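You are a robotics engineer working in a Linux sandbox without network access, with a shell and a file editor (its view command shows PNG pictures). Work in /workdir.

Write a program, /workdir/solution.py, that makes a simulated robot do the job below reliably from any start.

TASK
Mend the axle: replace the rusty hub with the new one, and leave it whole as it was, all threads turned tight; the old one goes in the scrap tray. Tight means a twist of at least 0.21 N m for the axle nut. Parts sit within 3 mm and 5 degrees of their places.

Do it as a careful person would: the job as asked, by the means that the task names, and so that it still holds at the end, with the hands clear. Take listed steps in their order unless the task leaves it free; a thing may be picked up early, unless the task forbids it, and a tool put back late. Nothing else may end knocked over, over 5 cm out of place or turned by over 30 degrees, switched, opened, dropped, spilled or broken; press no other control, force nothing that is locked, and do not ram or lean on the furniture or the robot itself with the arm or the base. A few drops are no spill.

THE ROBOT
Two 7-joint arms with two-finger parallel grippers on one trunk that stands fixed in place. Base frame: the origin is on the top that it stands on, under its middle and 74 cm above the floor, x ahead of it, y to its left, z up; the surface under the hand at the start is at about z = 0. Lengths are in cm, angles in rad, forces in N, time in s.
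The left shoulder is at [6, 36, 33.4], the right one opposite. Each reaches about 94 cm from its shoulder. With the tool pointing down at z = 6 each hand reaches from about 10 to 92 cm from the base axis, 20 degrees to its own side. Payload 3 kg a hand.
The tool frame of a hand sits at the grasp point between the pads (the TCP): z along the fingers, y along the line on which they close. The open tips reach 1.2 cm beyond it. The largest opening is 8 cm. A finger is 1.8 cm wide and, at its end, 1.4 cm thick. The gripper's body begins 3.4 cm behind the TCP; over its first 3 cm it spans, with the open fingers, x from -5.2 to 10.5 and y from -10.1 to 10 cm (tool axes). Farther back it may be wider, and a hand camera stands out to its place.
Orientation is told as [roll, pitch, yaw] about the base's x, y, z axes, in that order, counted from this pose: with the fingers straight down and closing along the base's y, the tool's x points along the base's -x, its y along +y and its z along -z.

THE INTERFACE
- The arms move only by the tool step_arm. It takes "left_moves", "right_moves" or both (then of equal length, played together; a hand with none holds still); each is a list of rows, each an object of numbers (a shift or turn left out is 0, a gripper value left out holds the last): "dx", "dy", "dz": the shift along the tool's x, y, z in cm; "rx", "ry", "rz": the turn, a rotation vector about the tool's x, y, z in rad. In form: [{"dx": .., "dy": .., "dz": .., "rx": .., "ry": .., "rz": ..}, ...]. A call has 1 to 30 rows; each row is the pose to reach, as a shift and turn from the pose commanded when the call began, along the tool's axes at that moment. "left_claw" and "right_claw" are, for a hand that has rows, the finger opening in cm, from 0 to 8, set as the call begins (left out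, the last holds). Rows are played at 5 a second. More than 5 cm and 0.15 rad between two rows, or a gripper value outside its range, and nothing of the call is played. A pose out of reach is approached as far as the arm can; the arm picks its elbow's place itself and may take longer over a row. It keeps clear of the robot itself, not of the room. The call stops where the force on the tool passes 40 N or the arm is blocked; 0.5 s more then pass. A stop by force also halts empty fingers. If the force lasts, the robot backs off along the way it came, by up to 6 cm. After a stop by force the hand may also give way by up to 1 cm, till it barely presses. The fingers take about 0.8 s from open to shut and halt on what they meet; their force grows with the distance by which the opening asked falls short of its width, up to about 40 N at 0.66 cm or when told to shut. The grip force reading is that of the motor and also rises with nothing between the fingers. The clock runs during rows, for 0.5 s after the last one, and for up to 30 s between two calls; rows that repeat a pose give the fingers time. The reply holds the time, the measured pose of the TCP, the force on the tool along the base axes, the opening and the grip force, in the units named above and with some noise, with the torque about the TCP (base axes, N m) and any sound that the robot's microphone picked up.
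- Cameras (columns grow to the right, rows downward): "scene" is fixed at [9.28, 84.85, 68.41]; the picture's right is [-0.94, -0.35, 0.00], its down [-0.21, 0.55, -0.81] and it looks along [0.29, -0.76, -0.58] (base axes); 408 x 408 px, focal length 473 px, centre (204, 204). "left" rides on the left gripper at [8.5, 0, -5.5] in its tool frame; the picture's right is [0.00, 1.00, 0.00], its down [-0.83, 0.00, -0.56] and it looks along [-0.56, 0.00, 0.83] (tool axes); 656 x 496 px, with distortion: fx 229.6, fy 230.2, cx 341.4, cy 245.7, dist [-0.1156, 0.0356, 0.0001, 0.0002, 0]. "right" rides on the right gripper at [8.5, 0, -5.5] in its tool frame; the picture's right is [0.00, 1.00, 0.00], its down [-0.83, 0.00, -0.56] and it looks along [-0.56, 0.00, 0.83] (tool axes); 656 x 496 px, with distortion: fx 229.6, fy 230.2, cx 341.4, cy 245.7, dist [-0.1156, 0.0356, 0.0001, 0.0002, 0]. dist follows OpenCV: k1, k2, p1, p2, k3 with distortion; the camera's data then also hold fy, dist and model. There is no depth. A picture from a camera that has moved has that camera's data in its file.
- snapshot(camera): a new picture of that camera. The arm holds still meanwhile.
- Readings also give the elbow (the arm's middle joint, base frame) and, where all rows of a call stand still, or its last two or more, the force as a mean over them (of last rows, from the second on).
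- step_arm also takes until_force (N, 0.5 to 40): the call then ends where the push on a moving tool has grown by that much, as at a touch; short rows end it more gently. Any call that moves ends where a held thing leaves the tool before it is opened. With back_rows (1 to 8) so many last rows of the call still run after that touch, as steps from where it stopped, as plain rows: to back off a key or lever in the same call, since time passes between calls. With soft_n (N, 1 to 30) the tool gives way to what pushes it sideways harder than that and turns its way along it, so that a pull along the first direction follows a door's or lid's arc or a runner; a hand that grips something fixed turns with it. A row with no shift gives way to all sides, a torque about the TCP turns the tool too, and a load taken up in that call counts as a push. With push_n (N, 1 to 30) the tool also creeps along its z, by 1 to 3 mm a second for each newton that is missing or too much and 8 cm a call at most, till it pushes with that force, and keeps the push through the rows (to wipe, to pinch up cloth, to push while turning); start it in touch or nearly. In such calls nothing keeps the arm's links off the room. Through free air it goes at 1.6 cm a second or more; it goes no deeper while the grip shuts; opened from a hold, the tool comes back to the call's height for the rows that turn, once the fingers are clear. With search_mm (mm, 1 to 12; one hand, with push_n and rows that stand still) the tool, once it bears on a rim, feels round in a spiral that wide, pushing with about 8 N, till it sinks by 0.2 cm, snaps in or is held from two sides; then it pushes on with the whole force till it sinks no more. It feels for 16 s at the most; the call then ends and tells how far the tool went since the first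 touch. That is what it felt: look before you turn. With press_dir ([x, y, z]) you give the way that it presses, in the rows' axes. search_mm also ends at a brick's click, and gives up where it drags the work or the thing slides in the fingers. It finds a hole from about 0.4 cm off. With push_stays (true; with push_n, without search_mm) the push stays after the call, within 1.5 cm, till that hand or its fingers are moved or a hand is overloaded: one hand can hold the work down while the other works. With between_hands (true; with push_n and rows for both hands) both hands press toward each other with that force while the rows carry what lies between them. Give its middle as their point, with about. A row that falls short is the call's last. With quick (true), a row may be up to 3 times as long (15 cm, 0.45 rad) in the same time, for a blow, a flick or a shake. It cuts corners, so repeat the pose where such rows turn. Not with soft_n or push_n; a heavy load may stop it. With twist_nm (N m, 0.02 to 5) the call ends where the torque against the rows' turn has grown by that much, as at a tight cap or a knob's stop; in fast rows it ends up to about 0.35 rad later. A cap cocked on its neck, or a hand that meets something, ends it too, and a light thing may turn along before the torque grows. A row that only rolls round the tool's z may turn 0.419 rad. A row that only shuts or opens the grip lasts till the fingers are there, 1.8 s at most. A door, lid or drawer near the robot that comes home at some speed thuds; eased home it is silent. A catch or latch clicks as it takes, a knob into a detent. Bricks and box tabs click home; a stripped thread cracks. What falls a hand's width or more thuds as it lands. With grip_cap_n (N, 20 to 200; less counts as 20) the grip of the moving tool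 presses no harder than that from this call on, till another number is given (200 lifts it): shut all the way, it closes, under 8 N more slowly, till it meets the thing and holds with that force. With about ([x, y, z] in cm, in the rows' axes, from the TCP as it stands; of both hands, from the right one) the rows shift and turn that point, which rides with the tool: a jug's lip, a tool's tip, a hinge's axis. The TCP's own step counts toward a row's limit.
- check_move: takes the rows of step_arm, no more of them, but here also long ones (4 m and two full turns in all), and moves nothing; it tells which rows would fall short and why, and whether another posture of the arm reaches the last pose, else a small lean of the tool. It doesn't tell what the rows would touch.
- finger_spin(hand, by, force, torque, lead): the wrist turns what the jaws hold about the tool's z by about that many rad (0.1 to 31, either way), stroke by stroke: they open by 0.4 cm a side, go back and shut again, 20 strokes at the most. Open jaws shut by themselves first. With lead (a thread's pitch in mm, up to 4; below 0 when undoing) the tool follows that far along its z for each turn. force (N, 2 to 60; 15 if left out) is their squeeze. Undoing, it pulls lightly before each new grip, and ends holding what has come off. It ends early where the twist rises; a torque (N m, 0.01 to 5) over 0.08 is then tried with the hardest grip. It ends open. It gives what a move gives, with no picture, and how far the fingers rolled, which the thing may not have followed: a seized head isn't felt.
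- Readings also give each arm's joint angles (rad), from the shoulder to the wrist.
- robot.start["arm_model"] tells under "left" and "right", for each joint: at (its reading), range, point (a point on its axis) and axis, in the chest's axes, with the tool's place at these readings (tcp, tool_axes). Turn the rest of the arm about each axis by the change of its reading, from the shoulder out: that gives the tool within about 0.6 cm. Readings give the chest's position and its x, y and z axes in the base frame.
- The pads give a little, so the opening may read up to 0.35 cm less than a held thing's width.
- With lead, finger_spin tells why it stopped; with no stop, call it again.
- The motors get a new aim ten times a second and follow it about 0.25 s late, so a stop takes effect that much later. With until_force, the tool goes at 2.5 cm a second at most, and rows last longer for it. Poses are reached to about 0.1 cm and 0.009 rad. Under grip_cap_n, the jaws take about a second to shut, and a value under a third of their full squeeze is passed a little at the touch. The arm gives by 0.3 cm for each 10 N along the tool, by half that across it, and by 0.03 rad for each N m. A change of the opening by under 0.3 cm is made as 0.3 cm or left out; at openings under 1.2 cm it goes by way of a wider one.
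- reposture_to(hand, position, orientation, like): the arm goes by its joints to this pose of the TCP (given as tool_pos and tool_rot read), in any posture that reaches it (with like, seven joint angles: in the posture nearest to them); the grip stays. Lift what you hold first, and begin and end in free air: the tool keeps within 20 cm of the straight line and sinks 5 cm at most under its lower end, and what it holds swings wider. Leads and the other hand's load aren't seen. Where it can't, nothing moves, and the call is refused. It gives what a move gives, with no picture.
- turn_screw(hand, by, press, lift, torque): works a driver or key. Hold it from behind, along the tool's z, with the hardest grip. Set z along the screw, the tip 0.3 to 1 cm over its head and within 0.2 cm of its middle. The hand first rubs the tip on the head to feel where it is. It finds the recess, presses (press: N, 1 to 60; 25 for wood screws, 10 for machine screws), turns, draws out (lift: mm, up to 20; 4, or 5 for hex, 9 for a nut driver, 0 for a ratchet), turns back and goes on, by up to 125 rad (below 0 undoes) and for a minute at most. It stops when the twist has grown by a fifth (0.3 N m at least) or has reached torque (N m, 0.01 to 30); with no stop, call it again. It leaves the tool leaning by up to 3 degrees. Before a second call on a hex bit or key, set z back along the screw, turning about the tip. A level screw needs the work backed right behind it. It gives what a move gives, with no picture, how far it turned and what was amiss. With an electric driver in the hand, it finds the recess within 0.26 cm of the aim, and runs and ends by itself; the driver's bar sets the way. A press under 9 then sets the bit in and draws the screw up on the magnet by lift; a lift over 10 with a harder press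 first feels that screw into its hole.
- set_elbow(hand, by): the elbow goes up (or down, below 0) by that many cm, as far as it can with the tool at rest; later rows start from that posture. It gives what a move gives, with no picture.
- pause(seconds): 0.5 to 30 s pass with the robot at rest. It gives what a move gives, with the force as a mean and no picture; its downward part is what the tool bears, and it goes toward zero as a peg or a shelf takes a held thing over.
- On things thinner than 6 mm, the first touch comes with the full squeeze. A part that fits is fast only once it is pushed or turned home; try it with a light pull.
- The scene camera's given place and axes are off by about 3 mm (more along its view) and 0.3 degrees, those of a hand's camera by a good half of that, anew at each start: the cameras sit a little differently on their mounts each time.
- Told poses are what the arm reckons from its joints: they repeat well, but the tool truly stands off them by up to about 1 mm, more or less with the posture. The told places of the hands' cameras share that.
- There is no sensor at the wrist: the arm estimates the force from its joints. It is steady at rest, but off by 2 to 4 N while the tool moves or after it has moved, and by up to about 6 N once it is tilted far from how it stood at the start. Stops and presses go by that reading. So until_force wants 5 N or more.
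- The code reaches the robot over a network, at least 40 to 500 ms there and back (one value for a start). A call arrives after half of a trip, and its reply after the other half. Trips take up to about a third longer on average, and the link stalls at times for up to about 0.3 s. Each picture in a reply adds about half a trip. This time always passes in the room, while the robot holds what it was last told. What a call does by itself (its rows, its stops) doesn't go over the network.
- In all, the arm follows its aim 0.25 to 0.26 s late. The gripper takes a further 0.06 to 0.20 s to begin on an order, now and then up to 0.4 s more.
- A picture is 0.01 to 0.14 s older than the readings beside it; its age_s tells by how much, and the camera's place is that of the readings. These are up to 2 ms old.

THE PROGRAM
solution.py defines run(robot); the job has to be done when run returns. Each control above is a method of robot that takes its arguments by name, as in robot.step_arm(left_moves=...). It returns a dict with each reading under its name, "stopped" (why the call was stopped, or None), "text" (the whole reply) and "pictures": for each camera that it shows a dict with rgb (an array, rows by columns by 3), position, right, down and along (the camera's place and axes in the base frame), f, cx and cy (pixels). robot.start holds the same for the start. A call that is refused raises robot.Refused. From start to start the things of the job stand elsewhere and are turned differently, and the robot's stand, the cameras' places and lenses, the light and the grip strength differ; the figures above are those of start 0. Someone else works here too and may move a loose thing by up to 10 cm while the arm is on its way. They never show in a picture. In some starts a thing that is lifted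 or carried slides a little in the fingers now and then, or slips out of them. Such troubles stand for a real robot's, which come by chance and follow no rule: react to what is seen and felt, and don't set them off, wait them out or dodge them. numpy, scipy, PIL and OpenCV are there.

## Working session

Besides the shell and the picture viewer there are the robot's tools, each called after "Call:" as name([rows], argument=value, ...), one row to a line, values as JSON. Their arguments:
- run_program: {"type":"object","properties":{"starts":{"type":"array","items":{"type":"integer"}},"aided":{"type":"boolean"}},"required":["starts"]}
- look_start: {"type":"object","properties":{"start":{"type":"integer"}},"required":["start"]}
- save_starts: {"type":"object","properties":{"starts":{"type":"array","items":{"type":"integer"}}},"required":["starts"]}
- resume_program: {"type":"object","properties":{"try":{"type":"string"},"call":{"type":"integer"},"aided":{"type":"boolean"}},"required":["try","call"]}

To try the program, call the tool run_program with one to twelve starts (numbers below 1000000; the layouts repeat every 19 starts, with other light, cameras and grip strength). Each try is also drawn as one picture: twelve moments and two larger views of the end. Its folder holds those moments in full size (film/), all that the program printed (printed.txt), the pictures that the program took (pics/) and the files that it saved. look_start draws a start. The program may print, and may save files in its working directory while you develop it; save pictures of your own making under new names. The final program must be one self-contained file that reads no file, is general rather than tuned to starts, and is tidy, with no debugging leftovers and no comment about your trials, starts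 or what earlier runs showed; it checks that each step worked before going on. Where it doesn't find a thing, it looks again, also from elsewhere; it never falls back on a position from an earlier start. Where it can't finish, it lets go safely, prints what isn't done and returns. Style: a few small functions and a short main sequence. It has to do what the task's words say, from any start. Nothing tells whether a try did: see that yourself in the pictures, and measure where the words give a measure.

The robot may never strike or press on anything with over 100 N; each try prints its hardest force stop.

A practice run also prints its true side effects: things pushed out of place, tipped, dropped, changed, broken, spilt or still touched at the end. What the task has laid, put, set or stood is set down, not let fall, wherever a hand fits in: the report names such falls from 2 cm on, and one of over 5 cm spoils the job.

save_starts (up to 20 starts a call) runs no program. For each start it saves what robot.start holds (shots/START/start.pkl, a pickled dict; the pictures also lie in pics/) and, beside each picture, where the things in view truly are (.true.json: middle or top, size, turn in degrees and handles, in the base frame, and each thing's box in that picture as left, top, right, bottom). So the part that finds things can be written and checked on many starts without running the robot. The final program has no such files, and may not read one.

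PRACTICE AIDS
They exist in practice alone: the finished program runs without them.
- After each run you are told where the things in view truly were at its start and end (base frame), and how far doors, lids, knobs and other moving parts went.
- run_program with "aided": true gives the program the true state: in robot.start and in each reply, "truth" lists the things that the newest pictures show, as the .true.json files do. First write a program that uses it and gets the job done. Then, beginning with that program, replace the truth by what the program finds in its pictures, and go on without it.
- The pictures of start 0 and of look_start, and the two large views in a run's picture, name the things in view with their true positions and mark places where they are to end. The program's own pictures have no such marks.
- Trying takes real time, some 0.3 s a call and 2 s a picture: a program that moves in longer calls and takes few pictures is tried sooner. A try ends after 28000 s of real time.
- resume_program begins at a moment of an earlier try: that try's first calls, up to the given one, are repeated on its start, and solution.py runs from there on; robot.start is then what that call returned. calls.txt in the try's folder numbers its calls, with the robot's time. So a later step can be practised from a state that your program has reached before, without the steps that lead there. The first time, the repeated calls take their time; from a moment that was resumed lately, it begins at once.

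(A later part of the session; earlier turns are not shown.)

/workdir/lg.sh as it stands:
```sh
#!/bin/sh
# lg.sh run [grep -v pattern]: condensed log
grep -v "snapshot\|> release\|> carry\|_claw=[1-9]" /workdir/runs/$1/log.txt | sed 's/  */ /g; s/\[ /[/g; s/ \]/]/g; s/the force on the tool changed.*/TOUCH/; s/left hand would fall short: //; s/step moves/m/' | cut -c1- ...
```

Call:
run_program(starts=[77,78,79,84,86,91,92,93,94,80,81,82], aided=true)

```text
start 77: the program ran to its end; ended at 641 s after 190 calls; force stops 0; side effects: none; picture: runs/033_start77/film.png
truly, at the start (base frame, cm): new hub middle [26.6, 41.8, 2.6], turned -60.0 degrees; dust cap middle [30.0, 9.0, 13.7], turned -90.0 degrees; rusty hub middle [30.0, 9.0, 8.8], turned -90.0 degrees; scrap tray top [19.1, -15.2, 0.4], turned -118.0 degrees; wheel hub leaflet middle [52.1, 39.7, 13.3], turned -86.0 degrees
truly, at the end (base frame, cm): new hub middle [30.0, 9.0, 8.8], turned -91.0 degrees; dust cap middle [30.0, 9.0, 13.7], turned -102.0 degrees; rusty hub middle [19.2, -15.0, 3.0], turned -169.0 degrees; scrap tray top [19.1, -15.2, 0.4], turned -118.0 degrees; scrap tray middle [19.1, -15.2, 1.8], turned -118.0 degrees; wheel hub leaflet middle [52.1, 39.7, 13.3], turned -86.0 degrees
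The axle is mended.

start 78: the program ran to its end; ended at 645 s after 185 calls; force stops 0; side effects: none; picture: runs/033_start78/film.png
truly, at the start (base frame, cm): new hub middle [39.7, 32.9, 2.6], turned -24.0 degrees; dust cap middle [35.0, 9.0, 13.7], turned -90.0 degrees; rusty hub middle [35.0, 9.0, 8.8], turned -90.0 degrees; scrap tray top [42.3, -19.9, 0.4], turned -56.0 degrees; rust loosener can middle [68.0, -34.0, 11.0], turned -110.0 degrees; wheel hub leaflet middle [62.3, 38.2, 13.3], turned -91.0 degrees; scrap tray middle [42.3, -19.9, 1.8], turned -56.0 degrees; brake cleaner can middle [69.0, -43.0, 9.8], turned -78.0 degrees
truly, at the end (base frame, cm): new hub middle [35.0, 9.0, 8.8], turned -89.0 degrees; dust cap middle [35.0, 9.0, 13.7], turned -101.0 degrees; rusty hub middle [42.7, -19.6, 3.0], turned -79.0 degrees; scrap tray top [42.3, -19.9, 0.4], turned -56.0 degrees; scrap tray middle [42.3, -19.9, 1.8], turned -56.0 degrees; wheel hub leaflet middle [62.3, 38.2, 13.3], turned -91.0 degrees
The axle is mended.

start 79: the program ran to its end; ended at 644 s after 205 calls; force stops 0; side effects: none; picture: runs/033_start79/film.png
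truly, at the start (base frame, cm): new hub middle [24.3, 32.6, 2.6], turned -122.0 degrees; dust cap middle [30.0, 9.0, 13.7], turned -90.0 degrees; rusty hub middle [30.0, 9.0, 8.8], turned -90.0 degrees; scrap tray top [41.4, -12.4, 0.4], turned -96.0 degrees; wheel hub leaflet middle [52.3, 32.9, 13.3], turned -85.0 degrees; rust loosener can middle [63.0, -34.0, 11.0], turned -110.0 degrees; scrap tray middle [41.4, -12.4, 1.8], turned -96.0 degrees
truly, at the end (base frame, cm): new hub middle [24.3, 32.6, 2.6], turned -122.0 degrees; thrust spacer middle [30.0, 9.0, 11.9], turned -90.0 degrees; axle nut middle [30.0, 9.0, 13.9], turned 3.0 degrees; dust cap middle [24.4, -6.0, 2.2], turned -101.0 degrees; rusty hub middle [30.0, 9.0, 8.8], turned -90.0 degrees; scrap tray top [41.4, -12.4, 0.4], turned -96.0 degrees; scrap tray middle [41.4, -12.4, 1.8], turned -96.0 degrees; wheel hub leaflet middle [52.3, 32.9, 13.3], turned -85.0 degrees
nut: it does not turn as it should (it turns too hard, or the strokes slip, at about 1.17 N m)
nut: it does not turn as it should (it turns too hard, or the strokes slip, at about 1.26 N m)
nut: it does not turn as it should (it turns too hard, or the strokes slip, at about 1.16 N m)
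nut: it does not turn as it should (it turns too hard, or the strokes slip, at about 1.14 N m)
nut: it does not turn as it should (it turns too hard, or the strokes slip, at about 1.15 N m)
nut: it does not turn as it should (it turns too hard, or the strokes slip, at about 1.18 N m)
nut: it does not turn as it should (it turns too hard, or the strokes slip, at about 1.21 N m)
nut: it does not turn as it should (it turns too hard, or the strokes slip, at about 1.14 N m)
nut: it does not turn as it should (it turns too hard, or the strokes slip, at about 1.18 N m)
nut: it does not turn as it should (it turns too hard, or the strokes slip, at about 1.24 N m)
Stopped: it did not work in several tries. Not done: take_off nut, take_off spacer, scrap rusty hub, put_on new hub, put_on spacer, put_on nut, put_on cap

start 84: the program ran to its end; ended at 676 s after 209 calls; force stops 0; side effects: none; picture: runs/033_start84/film.png
truly, at the start (base frame, cm): new hub middle [17.5, 20.6, 2.6], turned 36.0 degrees; dust cap middle [35.0, 14.0, 13.7], turned -90.0 degrees; rusty hub middle [35.0, 14.0, 8.8], turned -90.0 degrees; scrap tray top [32.5, -15.8, 0.4], turned -91.0 degrees; rust loosener can middle [68.0, -29.0, 11.0], turned -110.0 degrees; wheel hub leaflet middle [61.5, 40.9, 13.3], turned -83.0 degrees; brake cleaner can middle [69.0, -38.0, 9.8], turned -78.0 degrees; scrap tray middle [32.5, -15.8, 1.8], turned -91.0 degrees
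truly, at the end (base frame, cm): new hub middle [35.0, 14.0, 8.8], turned 92.0 degrees; dust cap middle [35.0, 14.0, 13.7], turned -78.0 degrees; rusty hub middle [32.2, -15.6, 3.0], turned -147.0 degrees; scrap tray top [32.5, -15.8, 0.4], turned -91.0 degrees; scrap tray middle [32.5, -15.8, 1.8], turned -91.0 degrees; wheel hub leaflet middle [61.5, 40.9, 13.3], turned -83.0 degrees
spacer: it is no longer there
The axle is mended.

start 86: the program ran to its end; ended at 640 s after 183 calls; force stops 0; side effects: none; picture: runs/033_start86/film.png
truly, at the start (base frame, cm): new hub middle [15.7, 11.3, 2.6], turned 114.0 degrees; dust cap middle [35.0, 4.0, 13.7], turned -90.0 degrees; rusty hub middle [35.0, 4.0, 8.8], turned -90.0 degrees; scrap tray top [27.1, -25.7, 0.4], turned -72.0 degrees; rust loosener can middle [68.0, -39.0, 11.0], turned -110.0 degrees; brake cleaner can middle [69.0, -48.0, 9.8], turned -78.0 degrees; wheel hub leaflet middle [53.1, 39.7, 13.3], turned -76.0 degrees; oil bottle middle [68.0, -69.0, 11.2], turned -82.0 degrees
truly, at the end (base frame, cm): new hub middle [35.0, 4.0, 8.8], turned 91.0 degrees; dust cap middle [35.0, 4.0, 13.7], turned -102.0 degrees; rusty hub middle [27.0, -25.6, 3.0], turned -31.0 degrees; scrap tray top [27.1, -25.7, 0.4], turned -72.0 degrees; scrap tray middle [27.1, -25.7, 1.8], turned -72.0 degrees; wheel hub leaflet middle [53.1, 39.7, 13.3], turned -76.0 degrees
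The axle is mended.

start 91: the program ran to its end; ended at 682 s after 192 calls; force stops 0; side effects: none; picture: runs/033_start91/film.png
truly, at the start (base frame, cm): new hub middle [29.9, 24.9, 2.6], turned 113.0 degrees; dust cap middle [35.0, 4.0, 13.7], turned -90.0 degrees; rusty hub middle [35.0, 4.0, 8.8], turned -90.0 degrees; scrap tray top [41.9, -22.8, 0.4], turned -127.0 degrees; rust loosener can middle [68.0, -39.0, 11.0], turned -110.0 degrees; brake cleaner can middle [69.0, -48.0, 9.8], turned -78.0 degrees; wheel hub leaflet middle [54.7, 22.3, 13.3], turned -93.0 degrees; oil bottle middle [68.0, -69.0, 11.2], turned -82.0 degrees
truly, at the end (base frame, cm): new hub middle [35.0, 4.0, 8.8], turned 89.0 degrees; dust cap middle [35.0, 4.0, 13.7], turned -79.0 degrees; rusty hub middle [42.1, -23.4, 3.0], turned -126.0 degrees; scrap tray top [42.4, -23.6, 0.4], turned -128.0 degrees; wheel hub leaflet middle [54.7, 22.3, 13.3], turned -93.0 degrees; scrap tray middle [42.4, -23.6, 1.8], turned -128.0 degrees
spacer: the fingers met something
The axle is mended.

start 92: the program ran to its end; ended at 667 s after 187 calls; force stops 0; side effects: none; picture: runs/033_start92/film.png
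truly, at the start (base frame, cm): new hub middle [34.7, 38.3, 2.6], turned -39.0 degrees; dust cap middle [35.0, 9.0, 13.7], turned -90.0 degrees; rusty hub middle [35.0, 9.0, 8.8], turned -90.0 degrees; scrap tray top [40.1, -18.9, 0.4], turned -91.0 degrees; wheel hub leaflet middle [60.8, 41.8, 13.3], turned -98.0 degrees; scrap tray middle [40.1, -18.9, 1.8], turned -91.0 degrees
truly, at the end (base frame, cm): new hub middle [35.0, 9.0, 8.8], turned -88.0 degrees; dust cap middle [35.0, 9.0, 13.7], turned -102.0 degrees; rusty hub middle [40.1, -18.7, 3.0], turned -123.0 degrees; scrap tray top [40.1, -18.9, 0.4], turned -91.0 degrees; scrap tray middle [40.1, -18.9, 1.8], turned -91.0 degrees
The axle is mended.

start 93: the program ran to its end; ended at 714 s after 194 calls; force stops 0; side effects: none; picture: runs/033_start93/film.png
truly, at the start (base frame, cm): new hub middle [25.5, 31.3, 2.6], turned -37.0 degrees; dust cap middle [35.0, 4.0, 13.7], turned -90.0 degrees; rusty hub middle [35.0, 4.0, 8.8], turned -90.0 degrees; scrap tray top [48.2, -14.6, 0.4], turned -129.0 degrees; rust loosener can middle [68.0, -39.0, 11.0], turned -110.0 degrees; brake cleaner can middle [69.0, -48.0, 9.8], turned -78.0 degrees; wheel hub leaflet middle [59.6, 24.0, 13.3], turned -96.0 degrees; oil bottle middle [68.0, -69.0, 11.2], turned -82.0 degrees
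truly, at the end (base frame, cm): new hub middle [35.0, 4.0, 8.8], turned -90.0 degrees; dust cap middle [35.0, 4.0, 13.7], turned -80.0 degrees; rusty hub middle [48.4, -14.2, 3.0], turned -138.0 degrees; scrap tray top [48.2, -14.6, 0.4], turned -129.0 degrees; scrap tray middle [48.2, -14.6, 1.8], turned -129.0 degrees; wheel hub leaflet middle [59.6, 24.0, 13.3], turned -96.0 degrees
nut: it slipped out of the fingers
The axle is mended.

start 94: the program ran to its end; ended at 694 s after 314 calls; force stops 10, the hardest at 114 N; side effects: none; picture: runs/033_start94/film.png
truly, at the start (base frame, cm): dust cap middle [30.0, 4.0, 13.7], turned -90.0 degrees; rusty hub middle [30.0, 4.0, 8.8], turned -90.0 degrees; scrap tray top [38.4, -17.6, 0.4], turned -87.0 degrees; rust loosener can middle [63.0, -39.0, 11.0], turned -110.0 degrees; wheel hub leaflet middle [52.6, 18.4, 13.3], turned -76.0 degrees; brake cleaner can middle [64.0, -48.0, 9.8], turned -78.0 degrees; scrap tray middle [38.4, -17.6, 1.8], turned -87.0 degrees
truly, at the end (base frame, cm): new hub middle [30.0, 4.0, 8.8], turned -1.0 degrees; thrust spacer middle [30.0, 4.0, 11.9], turned -73.0 degrees; axle nut middle [41.5, -3.6, 0.7], turned -19.0 degrees; dust cap middle [19.6, -11.3, 2.2], turned -124.0 degrees; rusty hub middle [38.3, -17.6, 3.0], turned -120.0 degrees; scrap tray top [38.4, -17.8, 0.4], turned -88.0 degrees; scrap tray middle [38.4, -17.8, 1.8], turned -88.0 degrees; wheel hub leaflet middle [52.6, 18.4, 13.3], turned -76.0 degrees; rust loosener can middle [63.0, -39.0, 11.0], turned -110.0 degrees
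new hub: it slipped out of the fingers
new hub: it does not go onto the axle
new hub: it slipped out of the fingers
nut: the arm was stopped (stopped in row 16 (left hand): the force on the tool passed its limit at 46 N (the readings are from after the stop); the commanded pose is now the measured one)
nut: the arm was stopped (stopped in row 2 (left hand): the force on the tool passed its limit at 42 N (the readings are from after the stop); the commanded pose is now the measured one)
nut: the arm was stopped (stopped in row 4 (left hand): the force on the tool passed its limit at 86 N (the readings are from after the stop); the commanded pose is now the measured one)
nut: the arm was stopped (stopped in row 4 (left hand): the force on the tool passed its limit at 114 N (the readings are from after the stop); the commanded pose is now the measured one)
nut: the arm was stopped (stopped in row 4 (left hand): the force on the tool passed its limit at 49 N (the readings are from after the stop); the commanded pose is now the measured one)
nut: the arm was stopped (stopped in row 4 (left hand): the force on the tool passed its limit at 72 N (the readings are from after the stop); the commanded pose is now the measured one)
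nut: the arm was stopped (stopped in row 5 (left hand): the force on the tool passed its limit at 60 N (the readings are from after the stop); the commanded pose is now the measured one)
nut: the arm was stopped (stopped in row 4 (left hand): the force on the tool passed its limit at 92 N (the readings are from after the stop); the commanded pose is now the measured one)
nut: the arm was stopped (stopped in row 2 (left hand): the force on the tool passed its limit at 44 N (the readings are from after the stop); the commanded pose is now the measured one)
nut: the arm was stopped (stopped in row 4 (left hand): the force on the tool passed its limit at 66 N (the readings are from after the stop); the commanded pose is now the measured one)
Stopped: it did not work in several tries. Not done: put_on nut, put_on cap

start 80: the program ran to its end; ended at 563 s after 168 calls; force stops 0; side effects: none; picture: runs/033_start80/film.png
truly, at the start (base frame, cm): new hub middle [38.5, 22.7, 2.6], turned 46.0 degrees; dust cap middle [35.0, 4.0, 13.7], turned -90.0 degrees; rusty hub middle [35.0, 4.0, 8.8], turned -90.0 degrees; rust loosener can middle [68.0, -39.0, 11.0], turned -110.0 degrees; wheel hub leaflet middle [59.4, 27.6, 13.3], turned -88.0 degrees; brake cleaner can middle [69.0, -48.0, 9.8], turned -78.0 degrees; oil bottle middle [68.0, -69.0, 11.2], turned -82.0 degrees
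truly, at the end (base frame, cm): new hub middle [38.5, 22.7, 2.6], turned 46.0 degrees; thrust spacer middle [35.0, 4.0, 11.9], turned -90.0 degrees; axle nut middle [35.0, 4.0, 13.9], turned -38.0 degrees; dust cap middle [50.9, -5.3, 2.2], turned -79.0 degrees; rusty hub middle [35.0, 4.0, 8.8], turned -90.0 degrees; scrap tray top [31.2, -23.7, 0.4], turned -57.0 degrees; scrap tray middle [31.2, -23.7, 1.8], turned -57.0 degrees; wheel hub leaflet middle [59.4, 27.6, 13.3], turned -88.0 degrees
nut: it does not turn as it should (it turns too hard, or the strokes slip, at about 1.28 N m)
nut: it does not turn as it should (it turns too hard, or the strokes slip, at about 1.56 N m)
nut: it does not turn as it should (it turns too hard, or the strokes slip, at about 1.36 N m)
nut: it does not turn as it should (it turns too hard, or the strokes slip, at about 1.29 N m)
nut: it does not turn as it should (it turns too hard, or the strokes slip, at about 1.27 N m)
nut: it does not turn as it should (it turns too hard, or the strokes slip, at about 1.32 N m)
nut: it does not turn as it should (it turns too hard, or the strokes slip, at about 1.40 N m)
nut: it does not turn as it should (it turns too hard, or the strokes slip, at about 1.21 N m)
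nut: it does not turn as it should (it turns too hard, or the strokes slip, at about 1.24 N m)
nut: it does not turn as it should (it turns too hard, or the strokes slip, at about 1.25 N m)
Stopped: it did not work in several tries. Not done: take_off nut, take_off spacer, scrap rusty hub, put_on new hub, put_on spacer, put_on nut, put_on cap

start 81: the program ran to its end; ended at 833 s after 275 calls; force stops 0; side effects: none; picture: runs/033_start81/film.png
truly, at the start (base frame, cm): new hub middle [44.6, 18.3, 2.6], turned -105.0 degrees; dust cap middle [27.6, 6.4, 13.7], turned -135.0 degrees; rusty hub middle [27.6, 6.4, 8.8], turned -135.0 degrees; scrap tray top [24.2, -17.2, 0.4], turned -100.0 degrees; wheel hub leaflet middle [63.6, 4.7, 13.3], turned -133.0 degrees; scrap tray middle [24.2, -17.2, 1.8], turned -100.0 degrees; washer fluid pitcher middle [40.4, 58.7, 7.5], turned -130.0 degrees
truly, at the end (base frame, cm): new hub middle [27.6, 6.3, 8.8], turned -43.0 degrees; dust cap middle [27.6, 6.4, 13.7], turned -134.0 degrees; rusty hub middle [24.3, -17.2, 3.0], turned -169.0 degrees; scrap tray top [24.2, -17.2, 0.4], turned -100.0 degrees; scrap tray middle [24.2, -17.2, 1.8], turned -100.0 degrees; wheel hub leaflet middle [63.6, 4.7, 13.3], turned -133.0 degrees; rust loosener can middle [20.5, -47.4, 11.0], turned -155.0 degrees; brake cleaner can middle [14.8, -54.4, 9.8], turned -123.0 degrees
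new hub: it does not go onto the axle
cap: the arm did not get there
cap: the arm did not get there
The axle is mended.

start 82: the program ran to its end; ended at 446 s after 165 calls; force stops 0; side effects: none; picture: runs/033_start82/film.png
truly, at the start (base frame, cm): new hub middle [35.5, 29.2, 2.6], turned -89.0 degrees; dust cap middle [30.0, 9.0, 13.7], turned -90.0 degrees; rusty hub middle [30.0, 9.0, 8.8], turned -90.0 degrees; scrap tray top [25.2, -15.8, 0.4], turned -60.0 degrees; wheel hub leaflet middle [57.4, 33.7, 13.3], turned -96.0 degrees; rust loosener can middle [63.0, -34.0, 11.0], turned -110.0 degrees; brake cleaner can middle [64.0, -43.0, 9.8], turned -78.0 degrees
truly, at the end (base frame, cm): new hub middle [34.8, 24.7, 2.6], turned -89.0 degrees; thrust spacer middle [49.5, -12.0, 0.5], turned -79.0 degrees; axle nut middle [40.2, -6.5, 0.7], turned -79.0 degrees; dust cap middle [46.9, 0.6, 2.2], turned -101.0 degrees; rusty hub middle [24.9, -15.8, 3.0], turned -144.0 degrees; scrap tray top [25.2, -15.8, 0.4], turned -60.0 degrees; wheel hub leaflet middle [57.4, 33.7, 13.3], turned -96.0 degrees
new hub: it slipped out of the fingers
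Stopped: it found no way there; nothing moved. Not done: put_on new hub, put_on spacer, put_on nut, put_on cap
```

```bash
cd /workdir; for r in 79 80; do ./lg.sh 033_start$r 230 | awk '/> take nut/{c++} c>=1 && c<=2' | head -34; echo; done; grep -h "fing by=-25" runs/033_*/log.txt | sed 's/  */ /g; s/q \[[^]]*\]//' | cut -c1-200 | awk 'NR<40' | grep -v "turns too hard" | head -20
```

```text
 46 79.7 > take nut at [30. 9.05 12.94] yaw 0 tilt 0
 49 84.9 m=9 [30.03 9.1 18.4] [-0. -0. -0.52] F [-2. -1. -0.] op 5.85 
 50 84.9 axle [29.96 9.06 -0.] [-0.04 0. 0.] 
 50 84.9 measure nut True m=0.81 at [29.94 9.08 12.97] yaw -30 tilt 0 ERR [-0.06 0.08 -0.03] true tilt 0 yaw -90.0
 51 87.8 m=6 [30.06 9.11 18.37] [-0. -0. -0.] F [-1. -1. -0.] op 5.85 
 52 89.0 m=2 [29.94 9.09 18.42] [-0. -0. -0.01] F [-1. -1. -0.] op 5.85 
 53 92.2 m=12 force=8 [29.94 9.06 13.69] [-0. -0. -0.01] F [-2. -2. 2.] op 5.85 
 54 92.2 axle [29.98 9.05 0.01] [0.02 -0. 0.01] 
 54 92.2 measure nut True m=0.80 at [29.95 9.05 12.99] yaw -30 tilt 0 ERR [-0.05 0.05 -0.01] true tilt 0 yaw -90.0
 56 165.6 fing by=-25 [29.98 9.02 13.93] [-0.01 0. 1.58] F [-0. -1. 1.] op 4.59 q [-0.1 -0.3 1.1 2.8 0.5 0.5 2.1] fingers rolled: -14.155 
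 57 228.9 fing by=-25 [29.99 9.02 14.3] [0. -0.01 1.59] F [-1. -1. -0.] op 4.59 q [-0.1 -0.3 1.1 2.8 0.5 0.5 2.1] fingers rolled: -12.566 
 58 292.8 fing by=-25 [30. 8.97 14.61] [0.01 -0. 1.59] F [-2. -0. 1.] op 4.55 q [-0.2 -0.3 1.1 2.8 0.6 0.6 2.] fingers rolled: -12.566 
 59 315.0 fing by=-25 [30. 8.99 14.63] [-0.01 0.01 -1.42] F [-1. -0. 0.] op 4.55 q [0.3 -0.2 0.6 2.8 0.2 0.5 -0.7] fingers rolled: -0.122 it turns too hard, or the strokes slip, at about 1.17 N m
 59 315.0 SETBACK it does not turn as it should (it turns too hard, or the strokes slip, at about 1.17 N m)
 59 315.0 > recover nut 
 61 317.9 m=4 [30. 9.01 18.6] [-0.01 0.01 -1.42] F [-1. -0. -2.] op 6.14 
 61 317.9 > check nut 
 62 317.9 measure nut True m=0.89 at [29.95 9.08 13.9] yaw 3 tilt 0 ERR [-0.05 0.08 -0.] true tilt 0 yaw 3.0
 62 317.9 > take_off nut 
 62 317.9 > take nut at [29.95 9.08 13.9] yaw 3 tilt 0 ERR [-0.05 0.08 -0.] true tilt 0 yaw 3.0
 65 321.7 m=2 [29.98 9.03 18.43] [0. 0. -1.52] F [-1. 0. -0.] op 5.74 
 66 321.7 axle [29.97 9.07 0.] [-0.02 0.02 -0.] 
 66 321.7 measure nut True m=0.86 at [29.96 9.11 13.89] yaw 4 tilt 0 ERR [-0.04 0.11 -0.01] true tilt 0 yaw 3.0
 67 323.7 m=2 [30. 9.07 18.43] [0. 0. -1.5] F [-1. -0. -0.] op 5.74 
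 68 326.5 m=10 force=8 [29.98 9.1 14.65] [-0. 0. -1.5] F [-1. -1. 1.] op 5.74 
 69 326.5 axle [29.98 9.04 0.01] [0.01 -0.02 0.] 
 69 326.5 measure nut True m=0.79 at [29.97 9.07 13.9] yaw 3 tilt 0 ERR [-0.03 0.07 -0.] true tilt 0 yaw 3.0
 71 341.1 fing by=-25 [30.03 9.21 14.66] [-0. 0.01 -1.43] F [-2. -0. 0.] op 4.62 q [0.4 -0.2 0.5 2.8 0.2 0.5 -0.7] fingers rolled: -0.105 it turns too hard, or the strokes slip, at about 1.26 N m
 71 341.1 SETBACK it does not turn as it should (it turns too hard, or the strokes slip, at about 1.26 N m)
 71 341.1 > recover nut 
 73 343.7 m=3 [29.99 9.2 18.65] [-0. 0.01 -1.43] F [-2. -1. 0.] op 6.22 
 73 343.7 > check nut 
 74 343.7 measure nut True m=0.67 at [29.96 9.08 13.88] yaw 4 tilt 0 ERR [-0.04 0.08 -0.02] true tilt 0 yaw 3.0
 74 343.7 > take_off nut 

 46 74.4 > take nut at [34.97 4.03 12.95] yaw 0 tilt 0
 49 79.1 m=9 [34.96 4.05 18.41] [0. 0. -0.53] F [-0. 1. -0.] op 5.84 
 50 79.1 axle [34.95 4.01 -0.01] [-0.02 -0.01 -0.01] 
 50 79.1 measure nut True m=0.70 at [34.9 4.04 12.99] yaw -30 tilt 0 ERR [-0.1 0.04 -0.01] true tilt 0 yaw -90.0
 51 81.6 m=6 [34.92 4.09 18.49] [0. -0. 0.] F [0. -1. 0.] op 5.84 
 52 84.7 m=12 force=8 [34.91 4.05 13.77] [0. -0. -0.] F [-2. 0. 1.] op 5.84 
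 53 84.7 axle [34.95 4.03 -0.01] [-0. 0.02 -0.] 
 53 84.7 measure nut True m=0.77 at [34.89 4.03 12.98] yaw -31 tilt 0 ERR [-0.11 0.03 -0.02] true tilt 0 yaw -90.0
 55 149.7 fing by=-25 [34.94 3.96 14.03] [-0. -0. 0.87] F [0. -0. 1.] op 4.56 q [0.5 0. 0.4 2.6 -0. 0.5 1.7] fingers rolled: -13.439 
 56 212.1 fing by=-25 [34.94 3.95 14.29] [0.01 -0.01 0.87] F [-1. 0. -1.] op 4.58 q [0.5 0. 0.4 2.6 -0. 0.5 1.7] fingers rolled: -12.566 
 57 276.8 fing by=-25 [34.91 3.93 14.53] [0. 0. 0.88] F [-0. -0. 0.] op 4.58 q [0.4 0. 0.4 2.6 -0. 0.5 1.7] fingers rolled: -12.566 
 58 298.7 fing by=-25 [34.9 3.9 14.5] [0. 0. -2.13] F [-1. 0. 0.] op 4.58 q [0.4 0. 0.4 2.6 -0. 0.5 -1.3] fingers rolled: -0.105 it turns too hard, or the strokes slip, at about 1.28 N m
 58 298.7 SETBACK it does not turn as it should (it turns too hard, or the strokes slip, at about 1.28 N m)
 58 298.7 > recover nut 
 60 301.2 m=3 [34.95 3.92 18.55] [0. 0. -2.13] F [-0. 1. -0.] op 6.18 
 60 301.2 > check nut 
 61 301.2 measure nut True m=0.85 at [34.89 4. 13.78] yaw -39 tilt 0 ERR [-0.11 0. -0.12] true tilt 0 yaw -38.0
 61 301.2 > take_off nut 
 61 301.2 > take nut at [34.89 4. 13.78] yaw -39 tilt 0 ERR [-0.11 0. -0.12] true tilt 0 yaw -38.0
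 64 306.0 m=9 [34.91 4.03 18.39] [0. -0. -1.2] F [-1. 0. 1.] op 5.78 
 65 306.0 axle [34.92 4.02 -0.01] [-0.03 -0.01 -0.] 
 65 306.0 measure nut True m=0.86 at [34.95 4.01 13.84] yaw -39 tilt 0 ERR [-0.05 0.01 -0.06] true tilt 0 yaw -38.0
 66 309.2 m=10 force=8 [34.91 4.02 14.57] [0. -0. -1.2] F [0. -0. 2.] op 5.78 
 67 309.2 axle [34.94 4. -0.01] [0.02 -0.02 -0.] 
 67 309.2 measure nut True m=0.80 at [34.95 4. 13.86] yaw -38 tilt 0 ERR [-0.05 -0. -0.04] true tilt 0 yaw -38.0
 69 324.1 fing by=-25 [35.02 3.88 14.64] [0. -0.01 -1.09] F [0. 1. -0.] op 4.61 q [0.3 0. 0.5 2.6 -0. 0.5 -0.3] fingers rolled: -0.105 it turns too hard, or the strokes slip, at about 1.56 N m
 69 324.1 SETBACK it does not turn as it should (it turns too hard, or the strokes slip, at about 1.56 N m)
 69 324.1 > recover nut 
 71 326.6 m=3 [34.96 3.83 18.63] [0. -0.01 -1.09] F [-1. 0. -1.] op 6.21 
 71 326.6 > check nut 
 72 326.6 measure nut True m=0.87 at [34.96 4.03 13.84] yaw -40 tilt 0 ERR [-0.04 0.03 -0.06] true tilt 0 yaw -38.0
 72 326.6 > take_off nut 

 57 156.9 fing by=-25 [29.99 9.05 14.08] [-0.01 0. 1.58] F [ 1. -2. 1.] op 4.55  fingers rolled: -14.155 
 58 219.0 fing by=-25 [29.98 9.05 14.31] [ 0. -0.01 1.6 ] F [-1. 0. -1.] op 4.56  fingers rolled: -12.566 
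 59 278.7 fing by=-25 [29.96 9.01 15.08] [0.01 0. 1.62] F [-0. -1. -1.] op 2.97  fingers rolled: -12.566 it has come off its thread and is still held
 56 155.4 fing by=-25 [35.01 9.05 14.08] [ 0.01 -0.01 1.05] F [-1. -2. 2.] op 4.55  fingers rolled: -13.631 
 57 219.1 fing by=-25 [35.03 9.05 14.39] [ 0.01 -0.01 1.05] F [-0. -1. 3.] op 4.55  fingers rolled: -12.566 
 58 294.6 fing by=-25 [34.97 9.08 15.25] [ 0.01 -0.01 1.05] F [-1. -2. 0.] op 2.94  fingers rolled: -15.708 it has come off its thread and is still held
 56 165.6 fing by=-25 [29.98 9.02 13.93] [-0.01 0. 1.58] F [-0. -1. 1.] op 4.59  fingers rolled: -14.155 
 57 228.9 fing by=-25 [29.99 9.02 14.3 ] [ 0. -0.01 1.59] F [-1. -1. -0.] op 4.59  fingers rolled: -12.566 
 58 292.8 fing by=-25 [30. 8.97 14.61] [ 0.01 -0. 1.59] F [-2. -0. 1.] op 4.55  fingers rolled: -12.566 
 55 149.7 fing by=-25 [34.94 3.96 14.03] [-0. -0. 0.87] F [ 0. -0. 1.] op 4.56  fingers rolled: -13.439 
 56 212.1 fing by=-25 [34.94 3.95 14.29] [ 0.01 -0.01 0.87] F [-1. 0. -1.] op 4.58  fingers rolled: -12.566 
 57 276.8 fing by=-25 [34.91 3.93 14.53] [0. 0. 0.88] F [-0. -0. 0.] op 4.58  fingers rolled: -12.566 
 57 169.8 fing by=-25 [27.55 6.36 14.21] [-0.01 -0.01 0.95] F [-1. 1. -0.] op 4.56  fingers rolled: -15.359 
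 58 233.5 fing by=-25 [27.56 6.34 14.42] [-0.01 -0.01 1.49] F [-0. -1. -1.] op 4.56  fingers rolled: -13.09 
 59 280.0 fing by=-25 [27.59 6.32 15.17] [-0. -0.01 1.5 ] F [ 1. 0. -2.] op 2.96  fingers rolled: -9.425 it has come off its thread and is still held
 55 146.4 fing by=-25 [30.01 9. 14.06] [-0. -0.01 1.05] F [-2. -0. 1.] op 4.55  fingers rolled: -13.631 
 56 208.6 fing by=-25 [29.99 8.96 14.31] [ 0.02 -0.01 1.05] F [-1. -0. -0.] op 4.55  fingers rolled: -12.566 
 57 269.7 fing by=-25 [29.97 9.01 15.06] [ 0.02 -0.01 1.05] F [ 0. 1. -1.] op 2.96  fingers rolled: -12.566 it has come off its thread and is still held
 56 158.0 fing by=-25 [34.97 13.95 14.09] [-0.01 -0.01 1.21] F [-1. -0. 2.] op 4.56  fingers rolled: -14.835 
```

```bash
cd /workdir && ./lg.sh 033_start94 215 | awk '/> put_on new hub/{c++} c>=1' | head -120
```

```text
112 366.4 > put_on new hub 
112 366.4 > take new hub at [11.09 18.77 2.52] yaw -7 tilt 0 ERR [-0.01 -0.23 -0.08] true tilt 0 yaw -7.0
115 374.1 m=19 [11.15 18.89 8.35] [0. 0.65 -0.12] F [0. -2. -2.] op 7.98 q [-0.2 -0.4 1.4 3. 1.1 1.1 -0.1] 
116 375.0 set_ by=20 [11.14 18.9 8.34] [0. 0.65 -0.12] F [0. -2. -2.] op 7.98 q [-0.2 -0.4 1.4 3. 1.1 1.1 -0.1] 
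117 375.0 measure new hub True m=0.69 at [11.14 18.96 2.65] yaw -7 tilt 0 ERR [0.04 -0.04 0.05] true tilt 0 yaw -7.0
118 376.6 m=2 [11.15 18.92 8.43] [0. 0.65 -0.12] F [-1. -1. -2.] op 7.98 
119 379.3 m=10 force=8 [11.13 18.9 4.78] [0. 0.65 -0.12] F [-0. -1. -1.] op 7.98 
120 379.3 measure new hub True m=0.81 at [11.16 18.95 2.67] yaw -6 tilt 0 ERR [0.06 -0.05 0.07] true tilt 0 yaw -7.0
121 381.6 m=1 _claw=0 [11.12 18.94 4.77] [0. 0.65 -0.12] F [-4. 0. 0.] op 5.18 
122 383.5 m=2 [11.14 18.97 6.32] [0. 0.65 -0.12] F [0. -1. -13.] op 5.18 
122 383.5 > slide_on new hub 
124 386.2 m=10 [11.13 19.04 41.85] [-0.01 0.64 -0.12] F [1. -1. -2.] op 1.23 heard: thud the held thing left the tool; the commanded pose is now the 
124 386.2 SETBACK it slipped out of the fingers
124 386.2 > recover new hub 
126 389.5 m=3 [11.13 19.03 45.45] [-0.01 0.64 -0.12] F [0. -2. -3.] op 2.8 
126 389.5 > find new hub 
129 394.8 m=15 [11.88 16.67 26.1] [0. 0.6 -1.27] F [-1. -2. -1.] op 7.98 q [0.4 -0.9 0.9 2.8 0.4 1.7 -0.6] 
130 396.8 set_ by=20 [11.93 16.65 26.11] [0. 0.6 -1.27] F [-1. 0. -0.] op 7.98 q [1.2 -0.6 0.1 2.8 0. 1.5 -0.] 
132 404.1 m=19 [31.94 60.08 48.01] [0. 0. 0.7] F [-2. -1. -1.] op 7.98 q [0.3 -0.9 -0.7 2.3 -0.5 1.7 0.5] 
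133 406.0 set_ by=20 [31.97 60. 47.97] [0. 0. 0.7] F [-1. -1. -1.] op 7.98 q [-0.5 -0.7 -0.2 2.3 -0.1 1.5 0.1] 
133 406.0 > calibrate 
134 411.6 stepR moves=24 [30.09 3.91 20.9] [-0. 0.56 1.03] F [1. 2. 1.] op 8.01 q [0.5 0.3 0.5 2. -0.1 1.4 0.1] 
135 412.5 stepR moves=1 [30.09 3.88 20.93] [-0. 0.56 1.03] F [1. 2. 0.] op 8.01 
137 416.0 stepR moves=13 [30.09 3.91 21.05] [0. -0. -0.17] F [1. 2. 2.] op 8.01 q [0.5 -0.1 0.5 2.5 0. 0.7 1.2] 
139 421.9 stepR moves=24 [30.05 3.91 21.03] [0.01 -0. 2.67] F [1. 1. 1.] op 8.01 q [0.6 -0.1 0.4 2.5 0. 0.7 -1.7] 
140 423.4 stepR moves=4 [30.07 3.86 21.] [-0. 0. 3.03] F [1. 3. -1.] op 8.01 
142 426.3 stepR moves=10 [30.08 3.91 21.05] [0. -0. 2.03] F [1. 2. 0.] op 8.01 
144 429.3 stepR moves=10 [30.04 3.91 21.07] [0. -0. 1.03] F [2. 1. 0.] op 8.01 
145 429.3 axle [29.98 3.97 0.08] [-0.07 0.04 0.] [-0.21 -0.02 0.37 0. -0. 0.]
147 432.3 stepR moves=8 [16.71 15.24 15.63] [-0. -0. 0.61] F [1. 1. 1.] op 8.01 
150 435.2 stepR moves=9 [19.78 13.5 15.67] [0. 0. 1.51] F [2. 1. 1.] op 8.01 
153 439.8 stepR moves=17 [23.9 18.57 15.65] [0. -0. -2.87] F [-0. 1. 0.] op 8.01 q [0.4 0.5 0.9 2.1 -0.6 0.8 -1.8] 
154 441.0 set_R by=20 [23.82 18.57 15.59] [0. -0. -2.87] F [-0. 2. 0.] op 8.01 q [0.6 0.4 0.7 2.1 -0.4 0.7 -1.9] 
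155 441.0 refines [20. 17.5 0.] 0.75/0 0.75/0 0.75/0 0.75/0 0.75/0 0.50/11 0.49/13 0.45/15 => 1.02 [19.99 17.46 2.72] 3
155 441.0 < find new hub None at [19.99 17.46 2.72] yaw 44 tilt 0 ERR [-0.01 -0.04 0.12] true tilt 0 yaw 44.0 cpu 27
155 441.0 > put_on new hub 
155 441.0 > take new hub at [19.99 17.46 2.72] yaw 44 tilt 0 ERR [-0.01 -0.04 0.12] true tilt 0 yaw 44.0
156 455.3 stepR moves=24 [27.46 -14.53 29.22] [0. -0.01 1.68] F [2. 3. 1.] op 8.01 q [0.3 -0.8 0.4 2.8 0.4 1.1 -1.2] 
157 460.8 stepR moves=24 [30.95 -47.6 42.87] [-0. 0. -0.05] F [1. 3. -0.] op 8.01 q [-0.5 -0.9 0.1 2.6 0.1 1.5 -0.5] 
158 463.5 stepR moves=10 [32.21 -59.99 47.97] [0. -0. -0.7] F [4. 2. 0.] op 8.01 
161 469.5 m=21 [20.01 17.54 8.53] [0. 0.65 -0.8] F [-0. -1. -1.] op 7.98 q [0.3 0. 0.5 2.8 0. 0.9 0.1] 
162 469.5 measure new hub True m=0.71 at [20.01 17.46 2.68] yaw 44 tilt 0 ERR [0.01 -0.04 0.08] true tilt 0 yaw 44.0
163 471.0 m=2 [20.03 17.55 8.43] [0. 0.65 -0.79] F [-1. -0. -1.] op 7.98 
164 473.7 m=10 force=8 [20.07 17.5 4.83] [0. 0.65 -0.79] F [-1. -1. -0.] op 7.98 
165 473.7 measure new hub True m=0.76 at [20. 17.47 2.66] yaw 8 tilt 0 ERR [-0. -0.03 0.06] true tilt 0 yaw 44.0
166 476.2 m=7 [20.02 17.48 4.91] [0.01 0.65 -1.43] F [-1. 1. 4.] op 7.94 
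167 478.0 m=1 _claw=0 [19.99 17.47 4.82] [0. 0.65 -1.44] F [-2. 0. -0.] op 5.14 
168 479.1 m=2 [20.01 17.49 6.31] [0. 0.65 -1.44] F [-1. -0. -12.] op 5.14 
168 479.1 > slide_on new hub 
170 483.7 m=18 [30. 4. 21.4] [0.01 0.64 -1.58] F [-1. -0. -10.] op 5.14 q [0.5 0.1 0.6 2.3 -0.3 1.4 -0.3] 
171 483.7 grip new hub True e=0.41 change [0.28 0.05 -0.19 -0.01 0.04 0.01] at [30.01 3.99 19.46] yaw -2 tilt 2 ERR [-0.09 -0.31 0.26] true tilt 1 yaw 24.0
171 483.7 axle [29.99 4.08 0.08] [0.01 0.11 -0.] 
172 485.6 m=3 [30.04 4.23 20.42] [0.01 0.61 -1.57] F [-1. -0. -12.] op 5.14 
173 490.3 m=24 force=8 [29.97 4.18 15.12] [0. 0.61 -1.57] F [-2. -1. -11.] op 5.14 q [0.5 0.2 0.6 2.3 -0.4 1.2 -0.2] TOUCH
174 499.9 m=2 ush_n=9 ch_mm=4 [29.96 3.74 11.3] [0. 0.62 -1.55] F [1. -0. -12.] op 5.0 it sank and bears again, or is held from two sides; the comm
174 499.9 SETBACK it does not go onto the axle
174 499.9 > recover new hub 
175 501.8 m=6 [30. 3.77 21.05] [-0. 0.61 -1.55] F [-0. 0. -12.] op 5.0 
175 501.8 > set_down new hub 
177 508.0 m=24 [38.52 36.16 29.8] [0. 0.61 -0.08] F [-0. -1. -14.] op 5.0 q [-0. -0.2 0.1 2.4 -0. 1.6 -0.1] 
178 511.8 m=16 [42.38 50.93 6.05] [0. 0.61 0.58] F [-1. -0. -15.] op 5.0 q [-0.3 0.4 -0.1 2.3 0.2 1.1 0.] 
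179 511.8 grip new hub True e=0.52 change [-0.3 -0.08 0.68 0.02 0.03 -0.01] at [42.41 50.9 3.38] yaw 124 tilt 2 ERR [0.21 0.1 0.28] true tilt 1 yaw 138.0
180 513.3 m=2 [42.4 50.95 6.47] [0.02 0.58 0.58] F [-2. -0. -14.] op 5.0 
181 515.4 m=14 force=8 [42.42 50.95 5.58] [0.02 0.58 0.58] F [0. -0. -12.] op 5.0 q [-0.3 0.4 -0.1 2.3 0.2 1. 0.] TOUCH
183 518.0 m=3 [42.38 50.93 9.1] [0.02 0.58 0.58] F [-1. -0. -3.] op 6.61 
183 518.0 > check new hub 
184 518.0 measure new hub True m=0.77 at [42.27 50.85 2.66] yaw 138 tilt 0 ERR [0.07 -0.05 0.06] true tilt 0 yaw 138.0
184 518.0 > check new hub 
185 518.0 measure new hub True m=0.77 at [42.27 50.85 2.67] yaw 138 tilt 0 ERR [0.07 -0.05 0.07] true tilt 0 yaw 138.0
185 518.0 > put_on new hub 
185 518.0 > take new hub at [42.27 50.85 2.67] yaw 138 tilt 0 ERR [0.07 -0.05 0.07] true tilt 0 yaw 138.0
188 522.0 m=4 [42.25 50.8 8.48] [0. 0.65 0.84] F [0. -1. -2.] op 7.91 
189 522.0 measure new hub True m=0.75 at [42.29 50.88 2.68] yaw 138 tilt 0 ERR [0.09 -0.02 0.08] true tilt 0 yaw 138.0
190 523.5 m=2 [42.31 50.92 8.48] [0. 0.65 0.84] F [0. 0. -2.] op 7.91 
191 526.2 m=10 force=8 [42.28 50.87 4.84] [0. 0.65 0.84] F [-2. 0. -2.] op 7.91 
192 526.2 measure new hub True m=0.84 at [42.27 50.89 2.69] yaw 138 tilt 0 ERR [0.07 -0.01 0.09] true tilt 0 yaw 138.0
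193 528.5 m=1 _claw=0 [42.27 50.88 4.83] [0. 0.65 0.83] F [-2. 0. -2.] op 5.18 
194 529.5 m=2 [42.24 50.88 6.3] [0. 0.65 0.83] F [-1. -0. -14.] op 5.18 
194 529.5 > slide_on new hub 
196 532.2 m=24 [41.41 47.64 24.76] [-0. 0.64 0.66] F [-1. 0. -2.] op 0.03 q [-0.2 -0. -0.2 2.3 0.2 1.5 0.2] heard: thud the held thing left the tool; the commanded pose is now the 
196 532.2 SETBACK it slipped out of the fingers
196 532.2 > recover new hub 
198 534.5 m=3 [41.41 47.6 28.71] [-0. 0.65 0.66] F [-0. -1. -4.] op 1.61 
199 536.2 m=5 [41.35 47.6 42.08] [-0. 0.65 0.66] F [-1. 0. -3.] op 1.61 
200 537.9 repo [48. 35.95 42.04] [-0. 0. -0.01] F [-0. -0. -1.] op 1.61 q [-0. -0.4 0. 2.3 0. 1.3 -0.] 
200 537.9 > find new hub 
203 543.8 m=16 [43.25 49.34 25.99] [0. 0.59 0.72] F [-0. -1. -2.] op 8.01 q [-0.2 -0. -0.2 2.2 0.2 1.5 0.2] 
206 549.6 m=9 [38.93 50.36 15.62] [0. -0. 1.19] F [-2. -2. -2.] op 8.01 
209 552.5 m=9 [36.64 52.95 15.62] [-0.01 -0. 0.28] F [-1. -0. -1.] op 8.01 
212 557.0 m=17 [40.65 58.03 15.65] [-0. -0. -1.62] F [-2. -0. -2.] op 8.01 q [-0. -0.1 -0.6 2.7 -0.1 0.5 -2.1] 
213 557.0 refines [40.5 54. 0.] 0.72/0 0.72/0 0.72/0 0.72/0 0.72/0 0.46/13 0.42/14 0.46/13 => 1.00 [40.37 53.79 2.67] 3
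213 557.0 < find new hub None at [40.37 53.79 2.67] yaw 33 tilt 0 ERR [-0.03 -0.11 0.07] true tilt 0 yaw 123.0 cpu 41
213 557.0 > put_on new hub 
213 557.0 > take new hub at [40.37 53.79 2.67] yaw 33 tilt 0 ERR [-0.03 -0.11 0.07] true tilt 0 yaw 123.0
216 571.3 m=21 [40.43 53.82 8.46] [0. 0.65 0.58] F [-0. -0. -2.] op 8.01 q [-0. 0.4 -0.4 2.3 0.2 1.2 -0.1] 
217 571.3 measure new hub True m=0.73 at [40.42 53.84 2.66] yaw 33 tilt 0 ERR [0.02 -0.06 0.06] true tilt 0 yaw 123.0
218 574.5 m=10 force=8 [40.46 53.84 4.79] [0. 0.65 0.57] F [-2. -1. -3.] op 8.01 
219 574.5 measure new hub True m=0.84 at [40.43 53.82 2.68] yaw 33 tilt 0 ERR [0.03 -0.08 0.08] true tilt 0 yaw 123.0
220 576.8 m=1 _claw=0 [40.45 53.86 4.79] [0. 0.64 0.57] F [-1. 2. -2.] op 5.18 
221 577.9 m=2 [40.34 53.85 6.28] [0. 0.65 0.57] F [0. 0. -14.] op 5.18 
221 577.9 > slide_on new hub 
223 583.9 m=24 [33.67 22.01 29.47] [0. 0.65 -0.79] F [0. 0. -14.] op 5.18 q [0.5 -0.3 0.1 2.4 -0.1 1.6 -0.2] 
224 587.6 m=15 [29.9 4.03 21.38] [-0. 0.65 -1.56] F [-0. 0. -12.] op 5.18 q [0.7 0.1 0.3 2.3 -0.3 1.4 -0.3] 
225 587.6 grip new hub True e=0.71 change [-0.05 0.04 -0.03 -0.01 -0. 0.] at [29.92 4.01 19.26] yaw -89 tilt 0 ERR [0.02 -0.09 0.06] true tilt 0 yaw 1.0
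225 587.6 axle [29.98 4.03 0.08] [-0.01 -0.05 0.] 
226 589.1 m=2 [29.93 4.05 20.63] [-0. 0.65 -1.56] F [-1. -2. -12.] op 5.18 
227 594.6 m=24 force=8 [29.97 4.05 13.54] [-0. 0.65 -1.56] F [2. -3. -13.] op 5.18 q [0.7 0.2 0.3 2.3 -0.4 1.2 -0.2] 
228 597.4 m=11 force=8 [29.96 4. 10.99] [-0. 0.65 -1.56] F [0. -2. -13.] op 5.18 TOUCH
230 600.2 m=5 [29.92 4.02 18.52] [-0. 0.65 -1.56] F [-0. -1. -0.] op 6.79 
230 600.2 > check new hub 
231 600.2 measure new hub True m=0.69 at [29.98 3.97 8.93] yaw -89 tilt 0 ERR [-0.02 -0.03 0.13] true tilt 0 yaw 1.0
231 600.2 < put_on new hub True at [29.98 3.97 8.93] yaw -89 tilt 0 ERR [-0.02 -0.03 0.13] true tilt 0 yaw 1.0 cpu 43
231 600.2 > put_on spacer 
231 600.2 > take spacer at [53.44 -11.16 0.4] yaw 124 tilt 0 ERR [0.04 0.04 -0.1] true tilt 0 yaw 34.0
234 608.0 m=24 [53.47 -11.26 4.06] [0. 0. 0.98] F [-0. -1. -2.] op 6.4 q [0.9 0.8 -0.1 1.7 0.1 0.7 1.7] 
235 608.0 measure spacer True m=0.74 at [53.5 -11.17 0.35] yaw 124 tilt 0 ERR [0.1 0.03 -0.15] true tilt 0 yaw 34.0
236 609.5 m=2 [53.5 -11.15 4.1] [0. 0. 0.98] F [-0. -1. -2.] op 6.4 
237 611.7 m=8 force=8 [53.55 -11.19 1.26] [0. 0. 0.98] F [-1. 0. -2.] op 6.4 
238 611.7 measure spacer True m=0.73 at [53.56 -11.12 0.39] yaw 124 tilt 0 ERR [0.16 0.08 -0.11] true tilt 0 yaw 34.0
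239 613.2 m=2 [53.53 -11.21 1.37] [0. 0. 0.98] F [-1. -0. -2.] op 6.4 
```

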